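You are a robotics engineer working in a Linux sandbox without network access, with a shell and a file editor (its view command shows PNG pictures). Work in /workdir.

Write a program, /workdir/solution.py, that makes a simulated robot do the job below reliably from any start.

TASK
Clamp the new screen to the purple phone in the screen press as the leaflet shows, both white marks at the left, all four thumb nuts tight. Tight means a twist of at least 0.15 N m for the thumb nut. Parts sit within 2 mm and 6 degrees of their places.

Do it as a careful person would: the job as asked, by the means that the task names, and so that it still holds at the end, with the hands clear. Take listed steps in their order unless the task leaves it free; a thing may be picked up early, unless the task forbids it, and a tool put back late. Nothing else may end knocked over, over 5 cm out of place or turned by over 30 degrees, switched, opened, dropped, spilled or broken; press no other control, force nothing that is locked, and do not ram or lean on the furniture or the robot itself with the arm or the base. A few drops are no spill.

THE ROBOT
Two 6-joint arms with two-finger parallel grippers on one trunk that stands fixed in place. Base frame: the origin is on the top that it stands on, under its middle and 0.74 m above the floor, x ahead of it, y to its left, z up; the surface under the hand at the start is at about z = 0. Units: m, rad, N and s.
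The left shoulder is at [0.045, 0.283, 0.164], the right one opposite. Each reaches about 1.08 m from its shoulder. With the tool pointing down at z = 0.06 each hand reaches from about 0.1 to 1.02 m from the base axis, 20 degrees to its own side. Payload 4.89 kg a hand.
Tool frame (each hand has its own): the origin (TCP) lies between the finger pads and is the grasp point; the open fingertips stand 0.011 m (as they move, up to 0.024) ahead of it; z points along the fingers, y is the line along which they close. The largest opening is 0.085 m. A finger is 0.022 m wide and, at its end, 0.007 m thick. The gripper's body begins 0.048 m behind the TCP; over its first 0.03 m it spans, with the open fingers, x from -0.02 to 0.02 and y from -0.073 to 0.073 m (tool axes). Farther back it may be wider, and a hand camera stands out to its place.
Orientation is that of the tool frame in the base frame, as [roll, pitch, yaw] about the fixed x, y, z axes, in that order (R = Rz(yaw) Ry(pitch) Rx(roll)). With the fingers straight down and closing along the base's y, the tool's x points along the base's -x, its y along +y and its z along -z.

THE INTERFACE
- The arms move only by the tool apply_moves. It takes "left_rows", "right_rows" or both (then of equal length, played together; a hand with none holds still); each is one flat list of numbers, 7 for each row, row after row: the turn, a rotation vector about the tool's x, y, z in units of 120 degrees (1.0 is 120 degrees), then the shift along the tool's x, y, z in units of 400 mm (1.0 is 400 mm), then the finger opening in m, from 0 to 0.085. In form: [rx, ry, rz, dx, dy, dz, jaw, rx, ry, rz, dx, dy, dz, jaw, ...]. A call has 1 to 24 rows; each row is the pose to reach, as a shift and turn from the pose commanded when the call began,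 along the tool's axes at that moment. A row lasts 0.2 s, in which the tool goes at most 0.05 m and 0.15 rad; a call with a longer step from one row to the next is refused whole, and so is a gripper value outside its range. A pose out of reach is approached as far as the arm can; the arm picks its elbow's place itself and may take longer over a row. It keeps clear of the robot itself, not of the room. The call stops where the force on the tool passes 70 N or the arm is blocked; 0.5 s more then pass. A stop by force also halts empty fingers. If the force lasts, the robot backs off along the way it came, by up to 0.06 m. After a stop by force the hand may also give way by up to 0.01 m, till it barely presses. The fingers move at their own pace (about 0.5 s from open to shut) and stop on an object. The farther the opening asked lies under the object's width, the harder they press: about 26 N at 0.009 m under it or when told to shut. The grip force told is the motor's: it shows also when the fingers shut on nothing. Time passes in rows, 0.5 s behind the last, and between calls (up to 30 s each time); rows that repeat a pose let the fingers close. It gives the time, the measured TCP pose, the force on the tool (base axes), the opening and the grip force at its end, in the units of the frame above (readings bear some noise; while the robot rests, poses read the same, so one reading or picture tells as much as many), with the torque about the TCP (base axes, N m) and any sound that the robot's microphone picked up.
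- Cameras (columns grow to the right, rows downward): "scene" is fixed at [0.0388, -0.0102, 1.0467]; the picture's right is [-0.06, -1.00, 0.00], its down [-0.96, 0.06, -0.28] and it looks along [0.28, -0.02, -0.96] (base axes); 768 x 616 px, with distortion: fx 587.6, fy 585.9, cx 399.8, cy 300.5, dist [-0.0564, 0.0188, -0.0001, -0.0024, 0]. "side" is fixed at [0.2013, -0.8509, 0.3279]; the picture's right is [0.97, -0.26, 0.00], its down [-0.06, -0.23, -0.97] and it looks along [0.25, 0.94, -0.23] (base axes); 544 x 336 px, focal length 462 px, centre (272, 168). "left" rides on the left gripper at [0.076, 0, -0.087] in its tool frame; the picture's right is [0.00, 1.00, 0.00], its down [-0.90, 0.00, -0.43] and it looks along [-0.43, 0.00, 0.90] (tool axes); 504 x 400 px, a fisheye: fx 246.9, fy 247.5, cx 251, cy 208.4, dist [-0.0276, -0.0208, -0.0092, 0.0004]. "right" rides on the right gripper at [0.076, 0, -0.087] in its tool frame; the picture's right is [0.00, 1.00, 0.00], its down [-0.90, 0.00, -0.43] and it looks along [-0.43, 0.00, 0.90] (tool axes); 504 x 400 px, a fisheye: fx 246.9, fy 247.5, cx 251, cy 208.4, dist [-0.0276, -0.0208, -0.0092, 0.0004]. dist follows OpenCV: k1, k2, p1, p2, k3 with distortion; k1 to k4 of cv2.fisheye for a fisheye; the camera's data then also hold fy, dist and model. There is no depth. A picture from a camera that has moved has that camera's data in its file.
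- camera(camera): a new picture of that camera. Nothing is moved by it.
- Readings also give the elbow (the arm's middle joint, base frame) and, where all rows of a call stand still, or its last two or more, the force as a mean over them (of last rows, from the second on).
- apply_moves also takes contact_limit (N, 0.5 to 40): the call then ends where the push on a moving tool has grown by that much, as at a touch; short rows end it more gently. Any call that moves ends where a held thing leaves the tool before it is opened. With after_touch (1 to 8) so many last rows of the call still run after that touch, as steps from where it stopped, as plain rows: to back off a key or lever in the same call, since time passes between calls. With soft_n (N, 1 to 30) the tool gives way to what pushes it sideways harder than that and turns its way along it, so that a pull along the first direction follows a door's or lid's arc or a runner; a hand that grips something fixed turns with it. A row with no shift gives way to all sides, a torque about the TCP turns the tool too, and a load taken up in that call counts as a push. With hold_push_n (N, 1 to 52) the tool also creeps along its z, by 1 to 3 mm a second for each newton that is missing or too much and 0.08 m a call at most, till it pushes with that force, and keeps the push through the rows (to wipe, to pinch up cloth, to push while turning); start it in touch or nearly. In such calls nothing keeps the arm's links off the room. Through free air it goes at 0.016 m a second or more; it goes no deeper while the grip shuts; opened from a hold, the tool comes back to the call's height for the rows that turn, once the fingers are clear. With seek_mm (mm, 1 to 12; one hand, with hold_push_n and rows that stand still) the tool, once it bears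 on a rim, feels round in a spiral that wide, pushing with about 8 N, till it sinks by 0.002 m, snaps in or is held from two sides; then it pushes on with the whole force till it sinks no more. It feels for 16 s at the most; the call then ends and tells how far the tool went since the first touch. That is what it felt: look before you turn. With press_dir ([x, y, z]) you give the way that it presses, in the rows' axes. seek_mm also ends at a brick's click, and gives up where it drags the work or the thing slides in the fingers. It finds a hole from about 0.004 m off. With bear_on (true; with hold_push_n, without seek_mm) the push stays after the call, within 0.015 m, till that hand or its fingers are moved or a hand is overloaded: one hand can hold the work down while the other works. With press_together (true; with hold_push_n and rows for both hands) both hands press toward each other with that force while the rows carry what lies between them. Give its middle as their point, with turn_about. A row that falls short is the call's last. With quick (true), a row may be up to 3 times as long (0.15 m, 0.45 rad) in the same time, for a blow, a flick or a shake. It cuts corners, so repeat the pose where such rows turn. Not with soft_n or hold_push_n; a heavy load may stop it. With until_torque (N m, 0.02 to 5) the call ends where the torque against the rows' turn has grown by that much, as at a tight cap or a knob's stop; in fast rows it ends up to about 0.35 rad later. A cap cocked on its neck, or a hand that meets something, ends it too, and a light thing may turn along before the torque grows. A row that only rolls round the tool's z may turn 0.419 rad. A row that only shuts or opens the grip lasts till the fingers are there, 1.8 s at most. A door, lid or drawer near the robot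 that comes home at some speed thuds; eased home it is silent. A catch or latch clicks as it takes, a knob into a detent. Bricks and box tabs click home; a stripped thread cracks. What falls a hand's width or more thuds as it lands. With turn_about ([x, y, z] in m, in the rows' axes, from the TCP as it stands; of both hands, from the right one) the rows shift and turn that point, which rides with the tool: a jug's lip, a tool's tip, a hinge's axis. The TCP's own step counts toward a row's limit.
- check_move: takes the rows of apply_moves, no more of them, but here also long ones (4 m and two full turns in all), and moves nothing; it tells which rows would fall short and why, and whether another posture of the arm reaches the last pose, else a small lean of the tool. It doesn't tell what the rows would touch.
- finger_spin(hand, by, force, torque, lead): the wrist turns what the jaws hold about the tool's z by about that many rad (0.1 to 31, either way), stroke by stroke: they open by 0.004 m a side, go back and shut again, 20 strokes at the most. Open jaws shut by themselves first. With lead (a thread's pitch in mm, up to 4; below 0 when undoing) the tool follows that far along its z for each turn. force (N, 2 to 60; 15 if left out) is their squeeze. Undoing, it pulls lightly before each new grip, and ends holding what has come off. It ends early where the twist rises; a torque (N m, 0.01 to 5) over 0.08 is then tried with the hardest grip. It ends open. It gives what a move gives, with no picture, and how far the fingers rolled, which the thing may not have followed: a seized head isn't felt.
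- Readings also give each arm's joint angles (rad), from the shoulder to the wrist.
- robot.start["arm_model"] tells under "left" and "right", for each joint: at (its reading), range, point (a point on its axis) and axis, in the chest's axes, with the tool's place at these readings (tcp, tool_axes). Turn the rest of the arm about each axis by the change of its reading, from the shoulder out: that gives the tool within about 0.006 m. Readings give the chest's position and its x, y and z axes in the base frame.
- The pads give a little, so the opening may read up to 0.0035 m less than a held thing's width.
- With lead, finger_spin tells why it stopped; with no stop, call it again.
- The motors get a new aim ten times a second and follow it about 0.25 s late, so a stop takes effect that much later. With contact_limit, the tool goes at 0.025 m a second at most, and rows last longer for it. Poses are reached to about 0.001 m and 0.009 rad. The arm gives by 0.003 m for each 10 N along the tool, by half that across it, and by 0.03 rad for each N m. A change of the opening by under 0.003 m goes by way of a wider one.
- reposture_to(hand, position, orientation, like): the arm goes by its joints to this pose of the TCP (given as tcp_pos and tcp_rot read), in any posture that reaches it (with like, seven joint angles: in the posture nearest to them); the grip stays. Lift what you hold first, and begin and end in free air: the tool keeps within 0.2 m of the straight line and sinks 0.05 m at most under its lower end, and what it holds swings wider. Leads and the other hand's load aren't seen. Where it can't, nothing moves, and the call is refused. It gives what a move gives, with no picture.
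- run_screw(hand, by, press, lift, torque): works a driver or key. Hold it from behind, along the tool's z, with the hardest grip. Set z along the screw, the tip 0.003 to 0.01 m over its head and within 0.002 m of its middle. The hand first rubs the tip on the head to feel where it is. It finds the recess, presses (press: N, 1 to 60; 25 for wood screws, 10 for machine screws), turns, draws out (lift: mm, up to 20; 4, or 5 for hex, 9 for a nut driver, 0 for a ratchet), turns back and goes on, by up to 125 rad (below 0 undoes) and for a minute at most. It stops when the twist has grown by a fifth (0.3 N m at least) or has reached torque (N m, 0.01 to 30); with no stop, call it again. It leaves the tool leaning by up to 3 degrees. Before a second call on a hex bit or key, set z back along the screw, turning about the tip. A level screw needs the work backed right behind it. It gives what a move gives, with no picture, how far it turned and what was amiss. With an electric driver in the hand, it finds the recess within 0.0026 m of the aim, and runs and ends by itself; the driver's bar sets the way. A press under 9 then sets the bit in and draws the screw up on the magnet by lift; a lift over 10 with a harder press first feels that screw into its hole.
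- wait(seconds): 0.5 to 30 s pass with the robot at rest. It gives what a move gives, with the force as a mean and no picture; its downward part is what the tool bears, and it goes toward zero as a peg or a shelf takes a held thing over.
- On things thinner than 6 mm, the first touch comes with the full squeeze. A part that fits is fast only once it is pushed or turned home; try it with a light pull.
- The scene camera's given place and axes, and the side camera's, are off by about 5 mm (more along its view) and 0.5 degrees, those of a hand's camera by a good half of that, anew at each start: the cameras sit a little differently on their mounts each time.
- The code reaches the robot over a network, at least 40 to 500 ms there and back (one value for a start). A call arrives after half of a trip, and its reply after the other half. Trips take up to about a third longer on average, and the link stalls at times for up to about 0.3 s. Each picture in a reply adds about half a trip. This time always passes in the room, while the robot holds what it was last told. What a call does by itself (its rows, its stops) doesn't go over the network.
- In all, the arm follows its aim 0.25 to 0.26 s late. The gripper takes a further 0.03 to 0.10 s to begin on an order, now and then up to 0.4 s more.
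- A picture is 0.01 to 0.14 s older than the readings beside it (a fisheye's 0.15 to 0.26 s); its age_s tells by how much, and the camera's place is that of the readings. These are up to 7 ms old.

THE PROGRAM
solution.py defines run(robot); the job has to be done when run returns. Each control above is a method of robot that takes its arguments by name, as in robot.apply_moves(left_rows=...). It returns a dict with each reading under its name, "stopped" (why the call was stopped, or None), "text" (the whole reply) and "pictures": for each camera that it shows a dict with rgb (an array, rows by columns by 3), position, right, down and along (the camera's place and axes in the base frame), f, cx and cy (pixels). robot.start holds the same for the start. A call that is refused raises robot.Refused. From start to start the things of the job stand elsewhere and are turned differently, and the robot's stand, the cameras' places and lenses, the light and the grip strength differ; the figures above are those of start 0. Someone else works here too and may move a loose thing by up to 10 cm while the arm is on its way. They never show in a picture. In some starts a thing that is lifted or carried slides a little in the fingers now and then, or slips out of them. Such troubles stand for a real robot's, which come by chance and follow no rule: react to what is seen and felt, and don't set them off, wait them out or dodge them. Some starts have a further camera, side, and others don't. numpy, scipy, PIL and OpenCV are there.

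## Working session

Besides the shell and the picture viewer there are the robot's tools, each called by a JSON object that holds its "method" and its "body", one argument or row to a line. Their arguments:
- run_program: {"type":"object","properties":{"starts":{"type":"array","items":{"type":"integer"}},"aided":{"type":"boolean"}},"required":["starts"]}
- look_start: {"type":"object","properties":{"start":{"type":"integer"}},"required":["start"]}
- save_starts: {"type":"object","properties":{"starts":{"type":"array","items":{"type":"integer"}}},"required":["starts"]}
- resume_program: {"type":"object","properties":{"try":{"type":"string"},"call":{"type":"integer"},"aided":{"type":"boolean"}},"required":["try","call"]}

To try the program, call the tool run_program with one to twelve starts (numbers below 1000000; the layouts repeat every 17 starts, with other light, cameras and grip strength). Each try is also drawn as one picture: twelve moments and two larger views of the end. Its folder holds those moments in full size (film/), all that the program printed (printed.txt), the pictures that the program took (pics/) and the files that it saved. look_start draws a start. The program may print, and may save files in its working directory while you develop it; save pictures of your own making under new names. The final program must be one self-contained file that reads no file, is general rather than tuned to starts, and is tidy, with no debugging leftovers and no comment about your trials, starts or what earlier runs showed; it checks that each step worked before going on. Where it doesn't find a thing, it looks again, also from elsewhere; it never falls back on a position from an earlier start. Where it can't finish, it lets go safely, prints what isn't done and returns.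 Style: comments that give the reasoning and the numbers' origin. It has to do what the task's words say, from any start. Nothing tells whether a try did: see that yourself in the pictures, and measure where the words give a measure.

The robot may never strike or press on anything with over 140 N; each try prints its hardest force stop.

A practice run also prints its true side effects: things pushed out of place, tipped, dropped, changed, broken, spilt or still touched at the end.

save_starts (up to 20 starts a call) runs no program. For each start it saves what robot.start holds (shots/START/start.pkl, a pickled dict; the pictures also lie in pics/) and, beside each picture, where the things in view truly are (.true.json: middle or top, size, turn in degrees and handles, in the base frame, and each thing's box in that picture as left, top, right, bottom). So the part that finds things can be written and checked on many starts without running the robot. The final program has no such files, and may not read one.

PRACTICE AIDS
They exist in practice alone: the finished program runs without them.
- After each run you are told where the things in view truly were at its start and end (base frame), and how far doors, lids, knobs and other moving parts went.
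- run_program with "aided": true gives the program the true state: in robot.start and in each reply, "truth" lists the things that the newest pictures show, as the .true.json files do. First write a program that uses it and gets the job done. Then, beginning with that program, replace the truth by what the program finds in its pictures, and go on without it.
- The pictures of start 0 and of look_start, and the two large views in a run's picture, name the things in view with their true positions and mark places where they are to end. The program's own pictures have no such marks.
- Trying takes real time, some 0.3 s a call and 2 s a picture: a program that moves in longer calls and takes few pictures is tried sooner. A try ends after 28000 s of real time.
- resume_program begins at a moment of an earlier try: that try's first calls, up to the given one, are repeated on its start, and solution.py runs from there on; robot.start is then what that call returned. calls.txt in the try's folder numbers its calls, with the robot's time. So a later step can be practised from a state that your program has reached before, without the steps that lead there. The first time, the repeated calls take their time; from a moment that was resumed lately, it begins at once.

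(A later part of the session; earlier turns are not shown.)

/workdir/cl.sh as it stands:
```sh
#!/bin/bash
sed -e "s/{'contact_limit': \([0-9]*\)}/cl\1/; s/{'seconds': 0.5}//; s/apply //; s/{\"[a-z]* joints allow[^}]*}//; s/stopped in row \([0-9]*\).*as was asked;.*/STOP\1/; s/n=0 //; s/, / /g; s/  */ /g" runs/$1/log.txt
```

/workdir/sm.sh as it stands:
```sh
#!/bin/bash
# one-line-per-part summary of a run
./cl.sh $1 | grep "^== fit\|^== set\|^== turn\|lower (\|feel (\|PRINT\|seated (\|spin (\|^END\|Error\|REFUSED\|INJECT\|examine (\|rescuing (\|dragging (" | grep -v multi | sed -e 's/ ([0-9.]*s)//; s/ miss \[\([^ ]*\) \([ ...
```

{"method": "run_program", "body": {
  "starts": [2,15,61,62,63,64,66,67],
  "aided": true
}}

```text
start 2: the program ran to its end; ended at 1503 s after 995 calls; force stops 0; side effects: none; picture: runs/024_start2/film.png
truly, at the start (base frame, m): screen press middle [0.366, -0.036, 0.032], turned -70.0 degrees; screenless phone middle [0.288, 0.185, 0.016], turned -90.0 degrees; new screen middle [0.382, 0.185, 0.013], turned -90.0 degrees; silicone pad middle [0.286, -0.283, 0.014], turned -90.0 degrees; pressure plate middle [0.379, -0.278, 0.016], turned -88.0 degrees; clamp bar middle [0.159, 0.016, 0.005], turned -84.0 degrees; clamp bar middle [0.06, -0.159, 0.005], turned -135.0 degrees; rubber buffer middle [0.217, 0.179, 0.005], turned -109.0 degrees; rubber buffer middle [0.516, 0.099, 0.005], turned -170.0 degrees; rubber buffer middle [0.494, 0.303, 0.005], turned -129.0 degrees; rubber buffer middle [0.496, -0.156, 0.005], turned 54.0 degrees; thumb nut middle [0.492, -0.084, 0.007], turned 54.0 degrees; thumb nut middle [0.505, -0.202, 0.007], turned -122.0 degrees; thumb nut middle [0.511, -0.265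, 0.007], turned 16.0 degrees; thumb nut middle [0.529, -0.383, 0.007], turned 8.0 degrees; lid middle [0.671, -0.42, 0.116], turned -94.0 degrees
truly, at the end (base frame, m): screen press middle [0.366, -0.036, 0.032], turned -70.0 degrees; screenless phone middle [0.288, 0.185, 0.016], turned -90.0 degrees; new screen middle [0.207, -0.085, 0.001], turned -135.0 degrees; silicone pad middle [0.286, -0.283, 0.014], turned -90.0 degrees; pressure plate middle [0.379, -0.278, 0.016], turned -88.0 degrees; clamp bar middle [0.159, 0.016, 0.005], turned -84.0 degrees; clamp bar middle [0.06, -0.159, 0.005], turned -135.0 degrees; rubber buffer middle [0.217, 0.179, 0.005], turned -109.0 degrees; rubber buffer middle [0.516, 0.099, 0.005], turned -170.0 degrees; rubber buffer middle [0.494, 0.303, 0.005], turned -129.0 degrees; rubber buffer middle [0.496, -0.156, 0.005], turned 54.0 degrees; thumb nut middle [0.492, -0.084, 0.007], turned 54.0 degrees; thumb nut middle [0.505, -0.202, 0.007], turned -122.0 degrees; thumb nut middle [0.511, -0.265, 0.007], turned 16.0 degrees; thumb nut middle [0.529, -0.383, 0.007], turned 8.0 degrees; lid middle [0.671, -0.42, 0.116], turned -94.0 degrees

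start 15: the program ran to its end; ended at 1518 s after 1022 calls; force stops 0; side effects: none; picture: runs/024_start15/film.png
truly, at the start (base frame, m): screen press middle [0.367, 0.033, 0.032], turned -92.0 degrees; screenless phone middle [0.289, 0.283, 0.016], turned -85.0 degrees; new screen middle [0.382, 0.285, 0.013], turned -90.0 degrees; silicone pad middle [0.288, -0.178, 0.014], turned -83.0 degrees; pressure plate middle [0.382, -0.192, 0.016], turned -93.0 degrees; clamp bar middle [0.187, -0.01, 0.005], turned -144.0 degrees; clamp bar middle [0.12, 0.172, 0.005], turned -33.0 degrees; rubber buffer middle [0.261, 0.166, 0.005], turned 20.0 degrees; rubber buffer middle [0.462, 0.091, 0.005], turned -97.0 degrees; rubber buffer middle [0.505, 0.089, 0.005], turned 166.0 degrees; rubber buffer middle [0.323, 0.408, 0.005], turned -140.0 degrees; thumb nut middle [0.505, -0.06, 0.007], turned 94.0 degrees; thumb nut middle [0.467, -0.136, 0.007], turned 136.0 degrees; thumb nut middle [0.517, -0.227, 0.007], turned -170.0 degrees; thumb nut middle [0.471, -0.196, 0.007], turned 6.0 degrees; lid middle [0.671, -0.32, 0.116], turned -94.0 degrees
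truly, at the end (base frame, m): screen press middle [0.367, 0.033, 0.032], turned -92.0 degrees; screenless phone middle [0.289, 0.283, 0.016], turned -85.0 degrees; new screen middle [0.45, 0.513, 0.001], turned -43.0 degrees; silicone pad middle [0.288, -0.178, 0.014], turned -83.0 degrees; pressure plate middle [0.382, -0.192, 0.016], turned -93.0 degrees; clamp bar middle [0.187, -0.01, 0.005], turned -144.0 degrees; clamp bar middle [0.12, 0.172, 0.005], turned -33.0 degrees; rubber buffer middle [0.261, 0.166, 0.005], turned 20.0 degrees; rubber buffer middle [0.462, 0.091, 0.005], turned -97.0 degrees; rubber buffer middle [0.505, 0.089, 0.005], turned 166.0 degrees; rubber buffer middle [0.323, 0.408, 0.005], turned -140.0 degrees; thumb nut middle [0.505, -0.06, 0.007], turned 94.0 degrees; thumb nut middle [0.467, -0.136, 0.007], turned 136.0 degrees; thumb nut middle [0.517, -0.227, 0.007], turned -170.0 degrees; thumb nut middle [0.471, -0.196, 0.007], turned 6.0 degrees; wash bottle middle [0.65, 0.549, 0.105], turned -120.0 degrees

start 61: the program ran to its end; ended at 1678 s after 504 calls; force stops 0; side effects: none; picture: runs/024_start61/film.png
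truly, at the start (base frame, m): screen press middle [0.31, 0.0, 0.032], turned -90.0 degrees; screenless phone middle [0.234, 0.239, 0.016], turned -86.0 degrees; new screen middle [0.332, 0.235, 0.013], turned -90.0 degrees; silicone pad middle [0.238, -0.235, 0.014], turned -90.0 degrees; pressure plate middle [0.332, -0.24, 0.016], turned -93.0 degrees; clamp bar middle [0.166, -0.064, 0.005], turned 1.0 degrees; clamp bar middle [0.458, 0.035, 0.005], turned 175.0 degrees; rubber buffer middle [0.358, 0.345, 0.005], turned -4.0 degrees; rubber buffer middle [0.415, 0.25, 0.005], turned 23.0 degrees; rubber buffer middle [0.459, 0.231, 0.005], turned 90.0 degrees; rubber buffer middle [0.411, 0.055, 0.005], turned 91.0 degrees; thumb nut middle [0.435, -0.086, 0.007], turned -80.0 degrees; thumb nut middle [0.434, -0.143, 0.007], turned -83.0 degrees; thumb nut middle [0.46, -0.215, 0.007], turned 89.0 degrees; thumb nut middle [0.425, -0.379, 0.007], turned 19.0 degrees; lid middle [0.622, -0.37, 0.116], turned -94.0 degrees
truly, at the end (base frame, m): screen press middle [0.306, 0.004, 0.032], turned -91.0 degrees; screenless phone middle [0.306, 0.004, 0.018], turned -91.0 degrees; new screen middle [0.306, 0.004, 0.021], turned -91.0 degrees; silicone pad middle [0.305, 0.004, 0.024], turned -91.0 degrees; pressure plate middle [0.305, 0.004, 0.03], turned -90.0 degrees; clamp bar middle [0.305, -0.031, 0.039], turned 89.0 degrees; clamp bar middle [0.306, 0.04, 0.039], turned -91.0 degrees; rubber buffer middle [0.259, -0.032, 0.049], turned -33.0 degrees; rubber buffer middle [0.26, 0.041, 0.049], turned 56.0 degrees; rubber buffer middle [0.351, -0.032, 0.049], turned 77.0 degrees; thumb nut middle [0.259, -0.032, 0.061], turned 148.0 degrees; thumb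 nut middle [0.351, -0.033, 0.061], turned -177.0 degrees; thumb nut middle [0.26, 0.04, 0.061], turned -40.0 degrees; thumb nut middle [0.352, 0.039, 0.061], turned -61.0 degrees; leaflet middle [0.601, 0.02, 0.133], turned -91.0 degrees

start 62: the program ran to its end; ended at 1878 s after 665 calls; force stops 0; side effects: none; picture: runs/024_start62/film.png
truly, at the start (base frame, m): screen press middle [0.36, -0.05, 0.032], turned -90.0 degrees; screenless phone middle [0.288, 0.185, 0.016], turned -90.0 degrees; new screen middle [0.382, 0.185, 0.013], turned -90.0 degrees; silicone pad middle [0.284, -0.28, 0.014], turned -93.0 degrees; pressure plate middle [0.382, -0.285, 0.016], turned -90.0 degrees; clamp bar middle [0.137, 0.148, 0.005], turned -19.0 degrees; clamp bar middle [0.357, -0.177, 0.005], turned 88.0 degrees; rubber buffer middle [0.519, 0.315, 0.005], turned -80.0 degrees; rubber buffer middle [0.464, 0.139, 0.005], turned 161.0 degrees; rubber buffer middle [0.239, 0.302, 0.005], turned 20.0 degrees; rubber buffer middle [0.233, 0.041, 0.005], turned 176.0 degrees; thumb nut middle [0.469, -0.051, 0.007], turned 75.0 degrees; thumb nut middle [0.481, -0.104, 0.007], turned -76.0 degrees; thumb nut middle [0.458, -0.231, 0.007], turned -52.0 degrees; thumb nut middle [0.465, -0.309, 0.007], turned 57.0 degrees; lid middle [0.672, -0.42, 0.116], turned -94.0 degrees
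truly, at the end (base frame, m): screen press middle [0.354, -0.051, 0.032], turned -89.0 degrees; screenless phone middle [0.354, -0.051, 0.018], turned -89.0 degrees; new screen middle [0.354, -0.051, 0.021], turned -89.0 degrees; silicone pad middle [0.355, -0.051, 0.024], turned -89.0 degrees; pressure plate middle [0.354, -0.052, 0.03], turned -89.0 degrees; clamp bar middle [0.354, -0.015, 0.039], turned -89.0 degrees; clamp bar middle [0.355, -0.086, 0.039], turned 91.0 degrees; rubber buffer middle [0.4, -0.015, 0.049], turned 62.0 degrees; rubber buffer middle [0.401, -0.086, 0.049], turned 124.0 degrees; rubber buffer middle [0.308, -0.016, 0.049], turned 0.0 degrees; rubber buffer middle [0.309, -0.087, 0.049], turned 173.0 degrees; thumb nut middle [0.309, -0.087, 0.061], turned -25.0 degrees; thumb nut middle [0.4, -0.014, 0.061], turned 161.0 degrees; thumb nut middle [0.401, -0.086, 0.061], turned -169.0 degrees; thumb nut middle [0.308, -0.015, 0.061], turned -122.0 degrees; leaflet middle [0.611, 0.009, 0.133], turned -89.0 degrees
Trouble: the bar slipped out of the fingers
Trouble: the fingers shut to 0.0000 m, which is not the width of the buffer
Trouble: the buffer slipped out of the fingers

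start 63: the program ran to its end; ended at 2043 s after 744 calls; force stops 0; side effects: none; picture: runs/024_start63/film.png
truly, at the start (base frame, m): screen press middle [0.286, 0.135, 0.032], turned -92.0 degrees; screenless phone middle [0.235, 0.332, 0.016], turned -91.0 degrees; new screen middle [0.332, 0.335, 0.013], turned -90.0 degrees; silicone pad middle [0.238, -0.135, 0.014], turned -90.0 degrees; pressure plate middle [0.332, -0.135, 0.016], turned -90.0 degrees; clamp bar middle [0.26, 0.463, 0.005], turned -43.0 degrees; clamp bar middle [0.124, 0.171, 0.005], turned 60.0 degrees; rubber buffer middle [0.406, 0.232, 0.005], turned 170.0 degrees; rubber buffer middle [0.39, 0.033, 0.005], turned -93.0 degrees; rubber buffer middle [0.464, 0.1, 0.005], turned -154.0 degrees; rubber buffer middle [0.393, 0.298, 0.005], turned 119.0 degrees; thumb nut middle [0.451, 0.14, 0.007], turned 89.0 degrees; thumb nut middle [0.445, 0.049, 0.007], turned -8.0 degrees; thumb nut middle [0.434, -0.053, 0.007], turned -75.0 degrees; thumb nut middle [0.419, -0.215, 0.007], turned 123.0 degrees; lid middle [0.622, -0.27, 0.116], turned -94.0 degrees
truly, at the end (base frame, m): screen press middle [0.281, 0.136, 0.032], turned -92.0 degrees; screenless phone middle [0.282, 0.137, 0.018], turned -92.0 degrees; silicone pad middle [0.281, 0.137, 0.025], turned -92.0 degrees; pressure plate middle [0.281, 0.136, 0.031], turned -92.0 degrees; clamp bar middle [0.282, 0.172, 0.039], turned -92.0 degrees; clamp bar middle [0.28, 0.1, 0.043], turned 88.0 degrees; rubber buffer middle [0.236, 0.173, 0.049], turned 163.0 degrees; rubber buffer middle [0.234, 0.102, 0.059], turned -82.0 degrees; rubber buffer middle [0.327, 0.098, 0.048], turned -156.0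 degrees; rubber buffer middle [0.328, 0.17, 0.05], turned 81.0 degrees; thumb nut middle [0.329, 0.171, 0.062], turned 133.0 degrees; thumb nut middle [0.169, 0.12, 0.007], turned -32.0 degrees; thumb nut middle [0.237, 0.174, 0.061], turned -162.0 degrees; thumb nut middle [0.326, 0.099, 0.06], turned -54.0 degrees; leaflet middle [0.591, 0.1, 0.133], turned -90.0 degrees
Trouble: turning a nut was stopped (the grip shut on nothing)
Trouble: a nut turns without getting tight
Trouble: the nut doesn't show in its place
Trouble: turning a nut was stopped (the grip shut on nothing)
Trouble: the nut doesn't show in its place
Trouble: the nut doesn't go into its place
Trouble: the nut doesn't go into its place
Trouble: the nut doesn't go into its place
Trouble: the nut doesn't go into its place
Trouble: the nut doesn't go into its place
Giving up: 8 tries failed. Not done: fit the nut (1 to go), tighten the nuts.

start 64: the program ran to its end; ended at 1554 s after 518 calls; force stops 0; side effects: none; picture: runs/024_start64/film.png
truly, at the start (base frame, m): screen press middle [0.32, 0.087, 0.032], turned -97.0 degrees; screenless phone middle [0.241, 0.34, 0.016], turned -89.0 degrees; new screen middle [0.332, 0.335, 0.013], turned -90.0 degrees; silicone pad middle [0.238, -0.135, 0.014], turned -90.0 degrees; pressure plate middle [0.332, -0.135, 0.016], turned -90.0 degrees; clamp bar middle [0.1, 0.125, 0.005], turned 56.0 degrees; clamp bar middle [0.131, 0.01, 0.005], turned -7.0 degrees; rubber buffer middle [0.048, 0.211, 0.005], turned -84.0 degrees; rubber buffer middle [0.315, 0.48, 0.005], turned -38.0 degrees; rubber buffer middle [0.433, 0.178, 0.005], turned -151.0 degrees; rubber buffer middle [0.482, 0.396, 0.005], turned -18.0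 degrees; thumb nut middle [0.438, 0.016, 0.007], turned -53.0 degrees; thumb nut middle [0.454, -0.137, 0.007], turned 96.0 degrees; thumb nut middle [0.518, -0.179, 0.007], turned -55.0 degrees; thumb nut middle [0.459, -0.246, 0.007], turned -28.0 degrees; lid middle [0.621, -0.27, 0.116], turned -94.0 degrees
truly, at the end (base frame, m): screen press middle [0.314, 0.078, 0.032], turned -94.0 degrees; screenless phone middle [0.314, 0.079, 0.017], turned -94.0 degrees; new screen middle [0.314, 0.079, 0.021], turned -94.0 degrees; silicone pad middle [0.315, 0.078, 0.024], turned -94.0 degrees; pressure plate middle [0.315, 0.078, 0.03], turned -95.0 degrees; clamp bar middle [0.317, 0.114, 0.039], turned 86.0 degrees; clamp bar middle [0.312, 0.043, 0.039], turned -94.0 degrees; rubber buffer middle [0.265, 0.046, 0.049], turned -113.0 degrees; rubber buffer middle [0.357, 0.04, 0.049], turned -157.0 degrees; rubber buffer middle [0.271, 0.117, 0.049], turned -57.0 degrees; thumb nut middle [0.271, 0.118, 0.061], turned -144.0 degrees; thumb nut middle [0.266, 0.046, 0.061], turned -18.0 degrees; thumb nut middle [0.363, 0.111, 0.061], turned 160.0 degrees; thumb nut middle [0.357, 0.039, 0.061], turned 108.0 degrees; leaflet middle [0.581, 0.115, 0.133], turned -89.0 degrees; spot lamp middle [0.325, -0.362, 0.034], turned -90.0 degrees

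start 66: the program ran to its end; ended at 1453 s after 498 calls; force stops 0; side effects: none; picture: runs/024_start66/film.png
truly, at the start (base frame, m): screen press middle [0.367, 0.033, 0.032], turned -92.0 degrees; screenless phone middle [0.289, 0.283, 0.016], turned -85.0 degrees; new screen middle [0.382, 0.285, 0.013], turned -90.0 degrees; silicone pad middle [0.288, -0.178, 0.014], turned -83.0 degrees; pressure plate middle [0.382, -0.192, 0.016], turned -93.0 degrees; clamp bar middle [0.187, -0.01, 0.005], turned -144.0 degrees; clamp bar middle [0.12, 0.172, 0.005], turned -33.0 degrees; rubber buffer middle [0.261, 0.166, 0.005], turned 20.0 degrees; rubber buffer middle [0.462, 0.091, 0.005], turned -97.0 degrees; rubber buffer middle [0.505, 0.089, 0.005], turned 166.0 degrees; rubber buffer middle [0.323, 0.408, 0.005], turned -140.0 degrees; thumb nut middle [0.505, -0.06, 0.007], turned 94.0 degrees; thumb nut middle [0.467, -0.136, 0.007], turned 136.0 degrees; thumb nut middle [0.517, -0.227, 0.007], turned -170.0 degrees; thumb nut middle [0.471, -0.196, 0.007], turned 6.0 degrees; lid middle [0.671, -0.32, 0.116], turned -94.0 degrees
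truly, at the end (base frame, m): screen press middle [0.361, 0.029, 0.032], turned -92.0 degrees; screenless phone middle [0.361, 0.029, 0.018], turned -92.0 degrees; new screen middle [0.361, 0.029, 0.021], turned -92.0 degrees; silicone pad middle [0.362, 0.03, 0.024], turned -92.0 degrees; pressure plate middle [0.362, 0.03, 0.03], turned -92.0 degrees; clamp bar middle [0.36, -0.006, 0.039], turned -92.0 degrees; clamp bar middle [0.363, 0.065, 0.039], turned -92.0 degrees; rubber buffer middle [0.317, 0.066, 0.049], turned -6.0 degrees; rubber buffer middle [0.408, 0.063, 0.049], turned -102.0 degrees; rubber buffer middle [0.313, -0.005, 0.049], turned 129.0 degrees; thumb nut middle [0.317, 0.067, 0.061], turned -122.0 degrees; thumb nut middle [0.408, 0.064, 0.061], turned 41.0 degrees; thumb nut middle [0.314, -0.005, 0.061], turned 101.0 degrees; thumb nut middle [0.406, -0.008, 0.061], turned -81.0 degrees; leaflet middle [0.641, 0.05, 0.133], turned -90.0 degrees; wash bottle middle [0.65, 0.549, 0.105], turned -120.0 degrees

start 67: the program ran to its end; ended at 1736 s after 593 calls; force stops 0; side effects: none; picture: runs/024_start67/film.png
truly, at the start (base frame, m): screen press middle [0.35, 0.182, 0.032], turned -89.0 degrees; screenless phone middle [0.292, 0.373, 0.016], turned -94.0 degrees; new screen middle [0.382, 0.385, 0.013], turned -90.0 degrees; silicone pad middle [0.288, -0.085, 0.014], turned -90.0 degrees; pressure plate middle [0.38, -0.092, 0.016], turned -91.0 degrees; clamp bar middle [0.154, 0.25, 0.005], turned -127.0 degrees; clamp bar middle [0.127, 0.007, 0.005], turned -150.0 degrees; rubber buffer middle [0.441, 0.535, 0.005], turned 41.0 degrees; rubber buffer middle [0.449, 0.13, 0.005], turned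 95.0 degrees; rubber buffer middle [0.197, 0.07, 0.005], turned 135.0 degrees; rubber buffer middle [0.477, 0.487, 0.005], turned -16.0 degrees; thumb nut middle [0.463, 0.033, 0.007], turned -2.0 degrees; thumb nut middle [0.313, 0.04, 0.007], turned 129.0 degrees; thumb nut middle [0.524, -0.046, 0.007], turned -21.0 degrees; thumb nut middle [0.489, -0.094, 0.007], turned 0.0 degrees; lid middle [0.671, -0.22, 0.116], turned -94.0 degrees
truly, at the end (base frame, m): screen press middle [0.34, 0.185, 0.032], turned -89.0 degrees; screenless phone middle [0.34, 0.185, 0.018], turned -89.0 degrees; new screen middle [0.34, 0.185, 0.021], turned -89.0 degrees; silicone pad middle [0.34, 0.186, 0.024], turned -89.0 degrees; pressure plate middle [0.341, 0.186, 0.03], turned -90.0 degrees; clamp bar middle [0.34, 0.221, 0.039], turned 90.0 degrees; clamp bar middle [0.341, 0.15, 0.039], turned -90.0 degrees; rubber buffer middle [0.386, 0.221, 0.049], turned -8.0 degrees; rubber buffer middle [0.386, 0.151, 0.049], turned 85.0 degrees; rubber buffer middle [0.295, 0.149, 0.049], turned 148.0 degrees; rubber buffer middle [0.294, 0.22, 0.049], turned -53.0 degrees; thumb nut middle [0.294, 0.221, 0.061], turned -91.0 degrees; thumb nut middle [0.386, 0.222, 0.061], turned 40.0 degrees; thumb nut middle [0.295, 0.149, 0.061], turned -116.0 degrees; thumb nut middle [0.387, 0.15, 0.061], turned -97.0 degrees; leaflet middle [0.596, 0.224, 0.133], turned -88.0 degrees
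Trouble: the fingers shut to 0.0001 m, which is not the width of the buffer
```

```bash
cd /workdir; grep -h TRIAL runs/024_start{2,15}/log.txt | awk '{k=$2" "$4; n[k]++; if($NF=="OK") ok[k]++} END{for(k in n) print k, ok[k]+0"/"n[k]}' | sort; grep -h "TRIAL.*FAIL" runs/024_start{2,15}/log.txt | head -20; grep -h "^T \|LEANS" runs/024_start{2,15}/log.txt | sort | uniq -c
```

```text
deep -0.55 4/4
deep -0.8 4/4
deep 0.3 7/8
deep 0.55 9/9
deep 0.8 5/5
plain -0.55 8/8
plain -0.8 7/7
plain 0.3 7/7
plain 0.55 9/9
plain 0.8 5/5
staged -0.55 7/7
staged -0.8 3/4
staged 0.3 8/9
staged 0.55 5/5
staged 0.8 2/2
touch -0.55 5/6
touch -0.8 6/8
touch 0.3 9/12
touch 0.55 7/10
touch 0.8 3/4
TRIAL touch lean 0.8 before 4.2 | shut tip 5.0 roll 0.11 Fz 3.7 Tx 0.00 gap 0.0 14.0 | up 0.0 FAIL
TRIAL touch lean -0.8 before 12.3 | shut tip 12.3 roll -0.04 Fz 0.0 Tx -0.01 gap 0.0 17.2 | up 0.0 FAIL
TRIAL touch lean -0.8 before 19.0 | shut tip 19.0 roll -0.13 Fz -0.7 Tx 0.03 gap 0.0 19.3 | up 0.0 FAIL
TRIAL touch lean -0.55 before 7.7 | shut tip 7.5 roll -0.01 Fz -0.3 Tx -0.03 gap 0.1 19.3 | up 0.1 FAIL
TRIAL staged lean 0.3 before -0.6 | shut tip 0.5 roll 0.10 Fz 3.1 Tx -0.00 gap 55.9 23.5 | up 45.2 FAIL
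TRIAL staged lean -0.8 before -0.2 | shut tip 0.2 roll -0.01 Fz 0.5 Tx 0.01 gap 56.0 24.2 | up 45.4 FAIL
TRIAL touch lean 0.3 before 8.6 | shut tip 8.4 roll -0.15 Fz -0.3 Tx -0.00 gap 0.0 19.6 | up 0.0 FAIL
TRIAL touch lean 0.55 before 50.8 | shut tip 50.7 roll -0.63 Fz 0.9 Tx 0.00 gap 0.0 20.3 | up 0.0 FAIL
TRIAL touch lean 0.3 before 6.8 | shut tip 6.6 roll -0.04 Fz -0.6 Tx -0.01 gap 0.0 18.6 | up 0.0 FAIL
TRIAL touch lean 0.55 before 9.1 | shut tip 8.8 roll 0.13 Fz 0.6 Tx 0.04 gap 0.0 19.1 | up 0.0 FAIL
TRIAL touch lean 0.3 before 5.6 | shut tip 6.0 roll 0.10 Fz 2.2 Tx 0.02 gap 0.0 15.3 | up 0.0 FAIL
TRIAL deep lean 0.3 before -2.5 | shut tip 0.4 roll 0.04 Fz 6.1 Tx -0.05 gap 55.9 25.0 | up 0.0 FAIL
TRIAL touch lean 0.55 before 20.5 | shut tip 19.7 roll 0.01 Fz -0.2 Tx 0.04 gap 0.1 19.9 | up 0.1 FAIL
      1 LEANS [0.3, 0.55, -0.55, -0.8]
      1 LEANS [0.3, 0.55, 0.8, -0.55, -0.8]
     30 T the arm fell short
     17 T the fingers met something on their way down
```

```bash
cd /workdir && for s in 61 62 63 64 66 67; do echo "=== $s"; ./sm.sh 024_start$s; done | cut -c1-900
```

```text
=== 61

phone L-0.1(-0.7,-0.0) v[-0.3 -0.2 0.3] s1.00
screen L3.2(-0.0,-0.9) v[-0.3 -1.0 0.0] s0.13 v[0.8 0.0 0.0] s1.00 v[-0.3 0.0 0.0] s0.19 v[0.7 0.3 0.0] s1.00
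pad L-0.2(-0.1,0.4) v[0.8 -0.4 0.3] s0.98
plate L-0.3(0.1,0.2) v[0.5 -1.0 -0.6] s0.87
bar L-0.3(0.7,0.3) v[-0.1 1.0 -0.2] s0.95
bar L-0.4(-0.3,0.1) v[0.3 0.7 -0.2] s0.93
buffer L-1.5(-0.2,-0.2) v[-0.7 -0.1 -0.0] s0.71
buffer L-0.4(0.3,-0.2) v[-0.0 0.4 -0.0] s0.77
buffer L-0.5(0.2,-0.0) v[-0.7 -0.3 0.0] s0.69
buffer L-0.9(0.4,0.1) v[-0.3 0.7 0.0] s0.69
nut L5.4(-0.3,0.1) @0.07:26.00F v[0.4 0.2 2.3] s0.89
nut L5.5(0.3,-0.1) @0.07:26.01F v[0.3 -0.3 1.7] s0.91
nut L5.4(0.2,0.3) @0.07:26.01F v[0.3 0.2 1.5] s0.88
nut L5.3(0.2,0.3) @0.07:26.01F v[-0.1 0.2 1.1] s0.86 v[0.1 0.1 1.2] s0.83 @0.07:13.60T v[0.4 0.5 1.4] s0.92 @0.07:10.91T v[0.2 0.4 1.9] s0.98 @0.07:10.07T v[0.5 -0.2 2.1] s0.83 @0.07:12.27T v[-0.1 -0.5 -0.4] s0.86 @0.14:0.04T v[0.3 0.1 0.9] s0.75 @0.14:0.04T v[0.2 0.0 0.4] s0.78 @0.14:1.76T v[0.2 0.3 -0.3] s0.78 @0.14:0.82T v[-0.1 0.2 -0.8] s0.78 @0.22:0.72T v[0.3 0.3 -0.3] s0.88 @0.22:3.39T v[0.2 0.3 -0.1] s0.88 @0.22:2.37T v[0.1 -0.3 -0.3] s0.86 @0.22:0.47T v[-0.1 -0.2 -0.3] s0.86 @0.19:0.04T v[0.4 0.0 0.7] s0.66 @0.19:0.04T v[0.2 -0.1 0.2] s0.80 @0.19:0.04T v[0.2 -0.3 -0.3] s0.86 @0.19:0.04T
END 2936
=== 62

phone L14.4(-0.4,0.4) F-0.2(-1.7,0.0) v[-0.8 0.5 0.0] s1.00
screen L3.4(0.6,0.6) v[-0.4 -1.0 0.0] s0.17 v[0.5 -0.4 0.0] s1.00 v[-0.1 -1.0 0.0] s0.20 v[0.6 -0.6 -0.0] s1.00
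pad L0.2(0.3,-0.3) v[0.2 0.3 0.4] s1.00
plate L-0.5(-0.4,0.3) v[0.9 -0.2 0.1] s0.83
bar!! the bar slipped out of the fingers
bar X[358.3 -167.2 -0.2] -19.5 tilt 0.0 askewF | true [0.7 0.2 0.2] yaw 70.0 tilt 0 L-0.4(-0.2,-0.1) v[-0.2 0.6 -0.2] s0.97
bar X[136.8 147.5 -0.4] 71.6 tilt 0.0 askewF | true [0.2 0.5 0.4] yaw -19.0 tilt 0 L-0.9(-0.4,0.4) v[-0.2 1.2 -0.2] s0.92
buffer L16.9(0.6,-0.0) F-1.7(-0.6,-0.1) v[-0.2 -0.9 -0.0] s0.52
buffer!! the fingers shut to 0.0000 m which is not the width of the buffer
buffer X[596.6 365.0 -0.1] -110.5 tilt 0.0 askewF | true [0.4 -0.0 0.1] yaw -87.0 tilt 0!! the buffer slipped out of the fingers
buffer X[541.5 309.2 8.9] -101.2 tilt 90.0 askewT | true [0.4 -0.2 -0.9] yaw -100.0 tilt 90 R1.66 left lean 0.70 roll -0.00 open 0.032 at [-5. 0. 17.2] directF SET  X[460.9 46.7 -0.1] 133.2 tilt 0.0 askewF | true [0.1 -0.7 0.1] yaw 66.0 tilt 0 L-1.2(0.4,0.2) v[-0.0 0.7 -0.0] s0.81
buffer X[464.4 138.8 -0.1] -127.4 tilt 0.0 askewF | true [-0.4 0.2 0.1] yaw 161.0 tilt 0 L-1.1(0.4,0.3) v[-0.4 1.3 0.0] s0.67
buffer X[232.6 40.9 -0.1] -123.0 tilt 0.0 askewF | true [0.4 0.1 0.1] yaw 176.0 tilt 0 L-0.6(0.2,-0.2) v[0.3 -0.6 0.0] s0.90
nut L5.4(-0.3,0.4) @0.07:26.01F v[0.7 -0.1 1.8] s0.81
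nut L4.6(0.3,0.2) @0.07:26.01F v[-0.1 0.2 1.9] s0.92
nut L5.6(-0.5,0.2) @0.07:26.01F v[0.3 -0.2 1.2] s0.77
nut L4.0(0.6,0.2) @0.07:26.01F v[0.4 0.2 2.5] s0.89 v[0.3 0.3 2.4] s0.83 @0.07:14.70T v[-0.4 0.0 1.8] s0.89 @0.07:11.57T v[-0.1 0.4 1.9] s0.98 @0.07:10.72T v[0.6 -0.1 2.1] s0.67 @0.07:11.87T v[-0.5 0.0 0.4] s0.80 @0.14:0.04T v[0.1 0.3 -0.2] s0.92 @0.14:0.04T v[-0.1 0.2 0.2] s0.88 @0.14:1.45T v[0.1 -0.0 1.2] s0.75 @0.14:0.31T v[-0.3 0.2 0.1] s0.88 @0.22:0.82T v[0.0 0.3 0.0] s0.89 @0.22:2.27T v[-0.2 0.2 -0.1] s0.84 @0.22:1.03T v[0.1 0.3 -0.0] s0.81 @0.22:0.65T v[-0.0 0.3 0.9] s0.72 @0.19:0.02T v[0.3 0.0 -0.3] s0.86 @0.19:0.04T v[-0.1 0.2 -0.1] s0.91 @0.19:0.04T v[0.2 0.4 0.2] s0.83 @0.19:0.04T
END 3078
=== 63

phone L13.9(-0.0,0.1) F-0.0(0.2,-0.0) v[0.4 -0.1 0.1] s0.95
screen L3.4(0.1,0.1) v[-2.2 0.4 0.1] s0.15 v[-0.6 0.5 0.0] s1.00 v[-2.4 0.2 0.1] s0.14 v[-0.6 0.3 0.0] s1.00
pad L-0.4(-0.2,0.0) v[0.1 -0.6 0.6] s1.00
plate L0.3(-0.5,-0.3) v[0.1 0.3 0.1] s0.85
bar L-0.1(-0.2,0.1) v[-0.1 -0.9 -0.2] s0.95
bar L-0.5(-0.1,-0.1) v[-0.0 0.5 -0.1] s1.00
buffer L-1.0(0.8,-0.3) v[-0.1 0.6 0.0] s0.96
buffer L-0.8(0.3,-0.1) v[-0.4 -0.1 -0.0] s0.85
buffer L-0.9(-0.1,-0.1) v[-0.7 0.5 -0.0] s0.79
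buffer L-1.0(0.4,-0.2) v[-0.7 0.1 0.0] s0.71
nut L5.4(-0.3,-0.6) @0.07:26.01F v[0.1 0.4 2.1] s0.83
nut L5.3(-0.1,0.4) @0.07:26.01F v[-0.3 0.3 2.0] s0.92
nut L4.4(0.6,-0.4)!! turning a nut was stopped (the grip shut on nothing)
nut L5.5(-0.1,0.2) @0.07:26.01F v[-0.0 0.2 1.6] s0.84 v[0.0 0.3 1.8] s0.86 @0.07:12.90T v[-0.0 0.2 1.6] s0.91 @0.07:17.99F!! a nut turns without getting tight v[0.7 0.3 -0.5] s0.75 @0.07:2.97T v[0.2 0.5 1.8] s0.94 @0.07:10.73T v[-0.3 -0.3 -1.0] s0.34!! the nut doesn't show in its place
nut X[193.6 84.7 14.0] 36.6 tilt 180.0 askewT | true [0.4 0.3 -0.0] yaw 6.0 tilt 180 R5.84 left lean -0.80 roll -0.00 open 0.039 at [ 9. -0. 17.] directF SET  X[173.8 119.9 12.5] 89.8 tilt 90.0 askewT | true [0.2 0.1 0.5] yaw -90.0 tilt 90 R1.34 right lean -0.35 roll -0.00 open 0.039 at [ 0. 0. 17.] directF SET  X[167.3 121.2 -0.1] -77.0 tilt 0.0 askewF | true [-0.3 -0.2 0.1] yaw -60.0 tilt 0 L11.2(-0.4,0.1) F7.7(-1.7,-4.3)!! turning a nut was stopped (the grip shut on nothing) v[-0.1 0.2 3.5] s0.20!! the nut doesn't show in its place
nut X[196.3 85.3 12.5] 94.0 tilt 90.0 askewT | true [-0.3 0.2 0.5] yaw -92.0 tilt 90 R1.88 right lean -0.35 roll -0.00 open 0.039 at [ 9. -0. 17.] directF SET  X[170.4 43.0 -0.1] -91.0 tilt 0.0 askewF | true [-0.4 0.0 0.1] yaw -17.0 tilt 0 L10.4(0.6,-0.0) F8.2(5.6,-2.9) L9.3(0.8,-0.8) F8.4(1.7,3.9) L9.5(-0.1,-0.2) F8.1(-3.2,2.4)!! the nut doesn't go into its place SET 
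nut X[168.5 119.4 -0.0] -40.1 tilt 0.0 askewF | true [-0.5 -0.4 0.0] yaw -32.0 tilt 0 L10.0(0.2,0.5) F8.0(2.5,-1.8) L9.3(-0.3,-0.1) F7.9(-3.1,-3.3) L9.6(0.3,-0.1) F8.1(-0.0,-1.6)!! the nut doesn't go into its place SET 
nut X[169.5 120.0 -0.1] 105.4 tilt 0.0 askewF | true [-0.5 -0.0 0.1] yaw -32.0 tilt 0 L10.1(-0.0,-0.1) F8.2(-5.0,-0.0) L9.1(-0.1,0.1) F8.0(-3.2,3.9) L9.1(-0.3,0.2) F7.9(-2.4,4.1)!! the nut doesn't go into its place SET 
nut X[168.6 118.6 -0.0] -176.5 tilt 0.0 askewF | true [0.4 0.4 0.0] yaw -30.0 tilt 0 L10.4(0.0,-0.4) F8.4(1.1,-3.0) L10.1(0.2,-0.1) F9.0(-4.1,-0.6) L10.1(0.1,-0.4) F9.0(2.4,0.9)!! the nut doesn't go into its place SET 
nut X[168.9 120.2 -0.1] 46.4 tilt 0.0 askewF | true [0.1 -0.2 0.1] yaw -32.0 tilt 0 L10.4(0.2,-0.4) F9.5(2.9,1.0) L10.3(-0.1,-0.2) F8.6(-0.3,3.2) L10.1(0.1,0.3) F8.6(-2.9,3.3)!! the nut doesn't go into its placePRINT Giving up: 8 tries failed. Not done: fit the nut (1 to go) tighten the nuts. SET 
END 3508
=== 64

phone L13.2(0.3,0.7) F-0.1(4.6,-1.7) v[0.4 -0.6 0.1] s1.00
screen L2.8(-0.0,-0.1) v[-2.3 -0.5 0.1] s0.15 v[-0.5 -0.0 0.0] s1.00 v[-2.1 -0.0 0.1] s0.14 v[-0.3 -0.0 0.0] s1.00
pad L-0.3(-0.4,0.0) v[-0.0 0.2 0.4] s1.00
plate L-0.2(-0.5,0.3) v[-0.2 -0.9 -0.3] s0.77
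bar L-0.0(-0.1,0.6) v[-0.2 0.2 -0.2] s0.95
bar L-0.4(0.2,0.3) v[0.4 0.5 -0.2] s0.93
buffer L-1.0(-0.1,0.0) v[-0.3 -0.4 0.1] s0.81
buffer L16.1(0.0,-0.1) F-2.1(-0.3,-0.2) v[1.0 -0.9 -0.0] s0.60
buffer L-0.9(0.0,0.1) v[0.2 0.2 0.0] s0.79
buffer L-1.0(0.1,0.1) v[-0.1 -0.3 -0.0] s0.94
nut L5.4(0.4,-0.5) @0.07:26.01F v[0.1 0.0 2.2] s0.94
nut L5.3(0.3,-0.3) @0.07:26.01F v[-0.1 -0.0 1.6] s0.86
nut L5.1(0.8,0.0) @0.07:26.01F v[0.0 -0.1 2.4] s0.98
nut L5.4(-0.6,-0.3) @0.07:26.00F v[0.1 -0.0 1.9] s0.88 v[0.1 0.0 1.7] s0.84 @0.07:12.32T v[0.2 0.1 1.9] s0.97 @0.07:13.37T v[0.1 0.1 1.7] s1.00 @0.07:11.59T v[0.0 -0.1 1.7] s0.91 @0.07:11.38T v[-0.1 -0.0 -0.1] s0.80 @0.14:0.02T v[-0.1 -0.1 0.3] s0.91 @0.14:0.04T v[-0.2 -0.1 0.4] s0.92 @0.14:1.47T v[-0.0 -0.3 -0.5] s0.86 @0.14:0.30T v[-0.0 -0.0 -0.1] s0.80 @0.22:1.03T v[0.2 -0.1 0.1] s0.91 @0.22:2.29T v[0.1 0.2 -0.3] s0.78 @0.22:1.29T v[0.2 -0.0 0.1] s0.69 @0.22:1.12T v[0.2 0.0 -0.5] s0.81 @0.19:0.04T v[0.1 0.1 -0.6] s0.84 @0.19:0.02T v[0.2 0.1 -0.2] s0.86 @0.19:0.04T v[-0.0 -0.1 -0.8] s0.88 @0.19:0.02T
END 2447
=== 66

phone L0.1(0.8,-0.1) v[0.5 0.0 0.1] s0.95
screen L3.4(0.5,-0.5) v[-0.0 1.0 -0.0] s0.17 v[1.4 0.0 0.0] s1.00 v[-0.3 2.4 -0.0] s0.18 v[1.2 -0.0 0.0] s1.00
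pad L0.4(-0.1,-0.4) v[-0.3 0.6 0.5] s1.00
plate L1.6(-0.0,-0.0) v[-0.7 0.1 -0.2] s0.82
bar L0.9(-0.1,0.3) v[0.1 -0.8 -0.2] s0.97
bar L-0.2(0.0,-0.1) v[-0.1 -0.5 -0.1] s0.93
buffer L-1.1(-0.6,-0.0) v[0.6 0.2 0.0] s0.52
buffer L-0.9(0.4,0.2) v[0.7 -0.7 -0.0] s0.94
buffer L-1.1(-0.3,-0.6) v[-0.3 -0.2 0.1] s0.90
buffer L-0.6(-0.1,-0.2) v[0.1 1.3 0.0] s0.67
nut L4.6(-0.1,0.5) @0.07:26.01F v[0.3 0.1 2.3] s0.88
nut L5.0(-0.1,-0.3) @0.07:26.01F v[-0.3 0.0 1.6] s0.86
nut L5.2(0.2,-0.1) @0.07:26.01F v[-0.1 0.1 1.6] s0.94
nut L4.7(-0.4,0.2) @0.07:26.01F v[0.1 0.1 2.0] s0.86 v[0.0 0.2 2.2] s0.80 @0.07:14.73T v[-0.2 0.0 1.8] s0.89 @0.07:11.55T v[-0.1 0.2 1.9] s0.95 @0.07:10.05T v[0.4 0.1 1.9] s0.73 @0.07:12.04T v[-0.2 0.2 -0.4] s0.83 @0.14:0.04T v[0.0 0.1 0.2] s0.88 @0.14:0.04T v[-0.1 0.2 0.0] s0.86 @0.14:1.47T v[0.2 -0.1 0.6] s0.83 @0.14:0.47T v[0.1 -0.2 0.0] s0.75 @0.22:0.65T v[0.1 0.0 0.4] s0.89 @0.22:0.84T v[0.1 0.0 0.1] s0.88 @0.22:0.82T v[0.3 -0.3 -0.0] s0.69 @0.22:0.65T v[-0.0 -0.0 -0.2] s0.75 @0.19:0.30T v[0.1 0.2 0.4] s0.91 @0.19:0.30T v[-0.1 0.1 0.1] s0.92 @0.19:0.04T v[0.1 -0.1 -0.4] s0.86 @0.19:0.04T
END 2425
=== 67

phone L0.9(1.3,0.0) v[0.8 -0.1 -0.0] s1.00
screen L3.5(0.3,0.1) v[-1.1 -0.4 0.1] s0.10 v[0.1 -0.4 -0.0] s1.00 v[-1.7 -0.1 0.1] s0.15 v[-0.1 -0.1 0.0] s1.00
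pad L-0.3(-0.3,0.3) v[-0.3 -0.2 0.5] s1.00
plate L-0.4(-0.4,-0.4) v[-0.5 0.4 -0.5] s0.87
bar L-0.3(0.0,0.1) v[0.1 0.5 -0.1] s0.97
bar L-0.9(-0.1,0.3) v[-0.4 0.7 -0.3] s0.93
buffer L-1.0(-0.5,0.5) v[0.3 -1.1 -0.1] s0.79
buffer L-0.5(0.2,0.4) v[-0.9 0.5 0.0] s0.65
buffer L-0.5(0.4,0.2) v[-0.5 0.3 0.0] s0.73
buffer!! the fingers shut to 0.0001 m which is not the width of the buffer
buffer X[436.2 199.5 -0.1] 25.6 tilt 0.0 askewF | true [-0.2 -0.5 0.1] yaw 95.0 tilt 0 L-1.6(0.4,0.3) v[-0.6 -0.3 -0.0] s0.88
nut L5.4(-0.1,0.2) @0.07:26.00F v[0.0 0.2 2.1] s0.88
nut L5.0(-0.4,0.4) @0.07:26.01F v[0.1 0.0 1.9] s0.94
nut L4.5(-0.4,0.2) @0.07:26.01F v[-0.2 -0.0 1.9] s0.95
nut L5.5(-0.8,-0.3) @0.07:26.01F v[0.2 -0.0 2.2] s0.86 v[0.2 0.0 2.4] s0.91 @0.07:11.59T v[0.1 0.1 1.7] s0.94 @0.07:12.27T v[0.1 -0.0 2.4] s0.88 @0.07:10.89T v[0.2 -0.1 2.3] s0.72 @0.07:11.96T v[-0.8 -0.2 -0.3] s0.88 @0.14:0.04T v[0.2 -0.1 0.1] s0.89 @0.14:0.04T v[-0.1 -0.1 0.1] s0.92 @0.14:1.52T v[0.1 -0.3 0.3] s0.72 @0.14:0.30T v[0.0 -0.0 0.4] s0.78 @0.22:0.73T v[0.0 -0.1 0.4] s0.89 @0.22:0.47T v[0.0 -0.2 -0.1] s0.89 @0.22:0.47T v[0.1 -0.1 -0.2] s0.83 @0.22:0.84T v[-0.2 -0.1 0.3] s0.77 @0.19:0.04T v[0.1 -0.0 -0.1] s0.89 @0.19:0.04T v[-0.1 -0.1 -0.2] s0.88 @0.19:0.04T v[0.1 -0.0 0.3] s0.81 @0.19:0.04T
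END 2722
```

```bash
cd /workdir && ./cl.sh 024_start63 | grep -n "" | awk '/== fit nut/{n++} n==3' | cut -c1-330 | head -48
```

```text
532:== fit nut
533: picking (0.6s) nut 0.11 left lean 0.00 roll -0.00 open 0.039 at [ 0. 0. 20.] direct True
534:#320 t=756.6 l n=5 p=[444.0 49.7 113.4] r=[-3.141 -0.01 2.747] F=[-0.4 -0.1 0.3] T=[0.0 0.0 0.01] gap=0.0389 0.0 
535:#321 t=757.8 wait l p=[444.0 50.4 113.8] r=[-3.138 -0.007 2.746] F=[-0.8 0.3 0.6] T=[-0.01 0.0 -0.02] gap=0.0389 0.1 
536:#322 camera left pic 59
537: notice (0.2s) nut[328 102]0.53 nut[444 49]1.00 nut[433 -52]0.99
538: measure nut 0.01 d=[0.2 -0.5 0.0] [0.0 0.0 0.0] share 1.00 at [444.5 48.9 0.0] 0.0 tilt 0.0 | true [0.5 0.1 -0.0] yaw -8.0 tilt 0
539: picking (0.6s) nut 0.08 left lean 0.00 roll 0.00 open 0.039 at [-0. 0. 20.] direct True
540:#323 t=760.1 l n=1 p=[444.8 48.9 115.1] r=[3.138 -0.002 2.746] F=[-0.5 0.9 0.6] T=[-0.01 -0.01 -0.01] gap=0.0389 0.1 
541:#324 t=763.9 l n=15 cl6 p=[445.2 48.4 45.0] r=[-3.14 0.003 2.754] F=[0.3 0.1 1.0] T=[-0.01 -0.02 -0.01] gap=0.0389 0.0 
542:#325 t=765.6 l n=5 cl6 p=[443.9 49.6 26.9] r=[-3.14 0.002 2.745] F=[0.1 0.1 -1.1] T=[-0.01 -0.02 0.02] gap=0.0389 0.0 
543:#326 t=766.5 l n=1 p=[444.6 48.5 26.6] r=[-3.14 0.002 2.745] F=[-0.7 0.6 -0.4] T=[0.02 -0.02 -0.07] gap=0.0389 0.1 
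544:#327 t=767.8 l n=2 p=[444.6 48.5 26.6] r=[-3.14 0.002 2.745] F=[-0.4 0.4 -0.3] T=[0.0 -0.01 0.0] gap=0.0245 40.3 
545:#328 t=769.0 wait l p=[444.6 48.5 26.6] r=[-3.14 0.002 2.745] F=[-0.4 0.4 0.5] T=[0.04 -0.01 0.02] gap=0.0245 39.7 
546:#329 camera left pic 60
547: measure nut 0.002 d=[1.1 0.2 0.0] [-0.0 0.0 -0.0] share 0.87 at [445.4 48.3 0.0] -22.7 tilt 0.1 | true [-0.4 -0.3 -0.0] yaw -8.0 tilt 2
548: measure nut 0.008 d=[1.1 0.5 -0.0] [-0.0 0.0 -0.0] share 0.91 at [445.6 48.6 -0.0] -22.7 tilt 0.1 | true [-0.5 -0.6 0.0] yaw -8.0 tilt 2
549:#330 t=770.8 l n=3 p=[444.1 48.4 39.3] r=[-3.14 0.003 2.745] F=[0.7 -0.2 0.0] T=[0.03 0.03 -0.01] gap=0.0245 40.1 
550:#331 t=772.4 l n=4 p=[444.7 48.2 115.3] r=[-3.14 0.002 2.745] F=[-0.6 0.8 0.7] T=[-0.02 0.01 0.0] gap=0.024 39.6 
551:#332 t=774.6 l n=6 p=[238.2 100.1 114.2] r=[3.135 -0.005 2.586] F=[-0.4 0.2 0.6] T=[0.0 0.02 0.0] gap=0.024 39.7 
552:#333 t=775.9 l n=2 cl6 p=[239.3 100.3 99.3] r=[-3.138 0.002 2.585] F=[-0.3 -0.7 0.2] T=[0.0 0.02 0.0] gap=0.024 39.7 
553:#334 t=777.1 wait l p=[239.2 100.3 99.4] r=[-3.138 0.003 2.585] F=[0.6 -0.1 0.6] T=[0.01 -0.02 0.02] gap=0.024 39.5 
554:#335 camera left pic 61
555: measure nut 0.002 d=[4.0 0.0 0.3] [-0.0 0.0 0.0] share 0.55 at [243.4 97.8 73.2] -31.9 tilt 0.3 | true [-4.4 2.1 4.8] yaw -17.0 tilt 0
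556: measure nut 0.008 d=[4.5 0.2 0.0] [-0.0 0.0 -0.0] share 0.55 at [243.9 97.7 72.9] -31.9 tilt 0.3 | true [-4.9 2.2 5.1] yaw -17.0 tilt 0
557: measure filled press 0.0015 d=[-0.3 0.0 -0.0] [-0.0 -0.0 1.0] share 1.00 at [285.6 135.0 -0.0] -91.9 tilt 0.0 | true [0.4 -0.0 0.0] yaw -92.0 tilt 0
558:#336 t=778.7 l n=1 cl6 p=[235.1 102.4 92.3] r=[-3.138 0.002 2.585] F=[-0.6 -0.6 0.3] T=[0.03 -0.02 -0.01] gap=0.024 39.6 
559:#337 t=781.3 l n=13 {'soft_n': 1.5 'contact_limit': 4} p=[235.5 101.9 85.7] r=[-3.138 0.002 2.585] F=[0.0 -0.5 0.5] T=[0.01 0.02 0.02] gap=0.024 40.1 STOP10
560: lower (0.0s) 4.4 miss [0.6 -0.4 4.4]
561:#338 t=799.7 finge l {'hand': 'left' 'by': 26.0 'torque': 0.07 'lead': 1.0} p=[235.2 101.3 84.6] r=[-3.133 0.005 2.936] F=[0.1 -0.3 0.1] T=[0.0 0.03 -0.02] gap=0.0058 37.8 the grip shut on nothing {'fingers rolled': 2.793 'strokes': 2}
562: TEXT fingers rolled: 2.793 | strokes: 2 | stopped: the grip shut on nothing
563:PRINT Trouble: turning a nut was stopped (the grip shut on nothing)
564:== recover 
565:#339 t=801.1 l n=2 p=[235.2 101.3 84.6] r=[-3.133 0.005 2.936] F=[-0.1 0.0 -0.1] T=[0.03 0.02 0.02] gap=0.0387 0.0 
566:#340 t=802.5 l n=3 p=[235.1 101.5 96.2] r=[-3.133 0.007 2.936] F=[0.3 -0.9 0.2] T=[0.01 0.0 0.0] gap=0.0387 0.1 
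567:#341 t=803.4 l n=1 p=[235.0 101.2 115.5] r=[-3.133 0.007 2.936] F=[-0.6 -0.2 0.5] T=[0.04 0.03 0.0] gap=0.0387 0.0 
```

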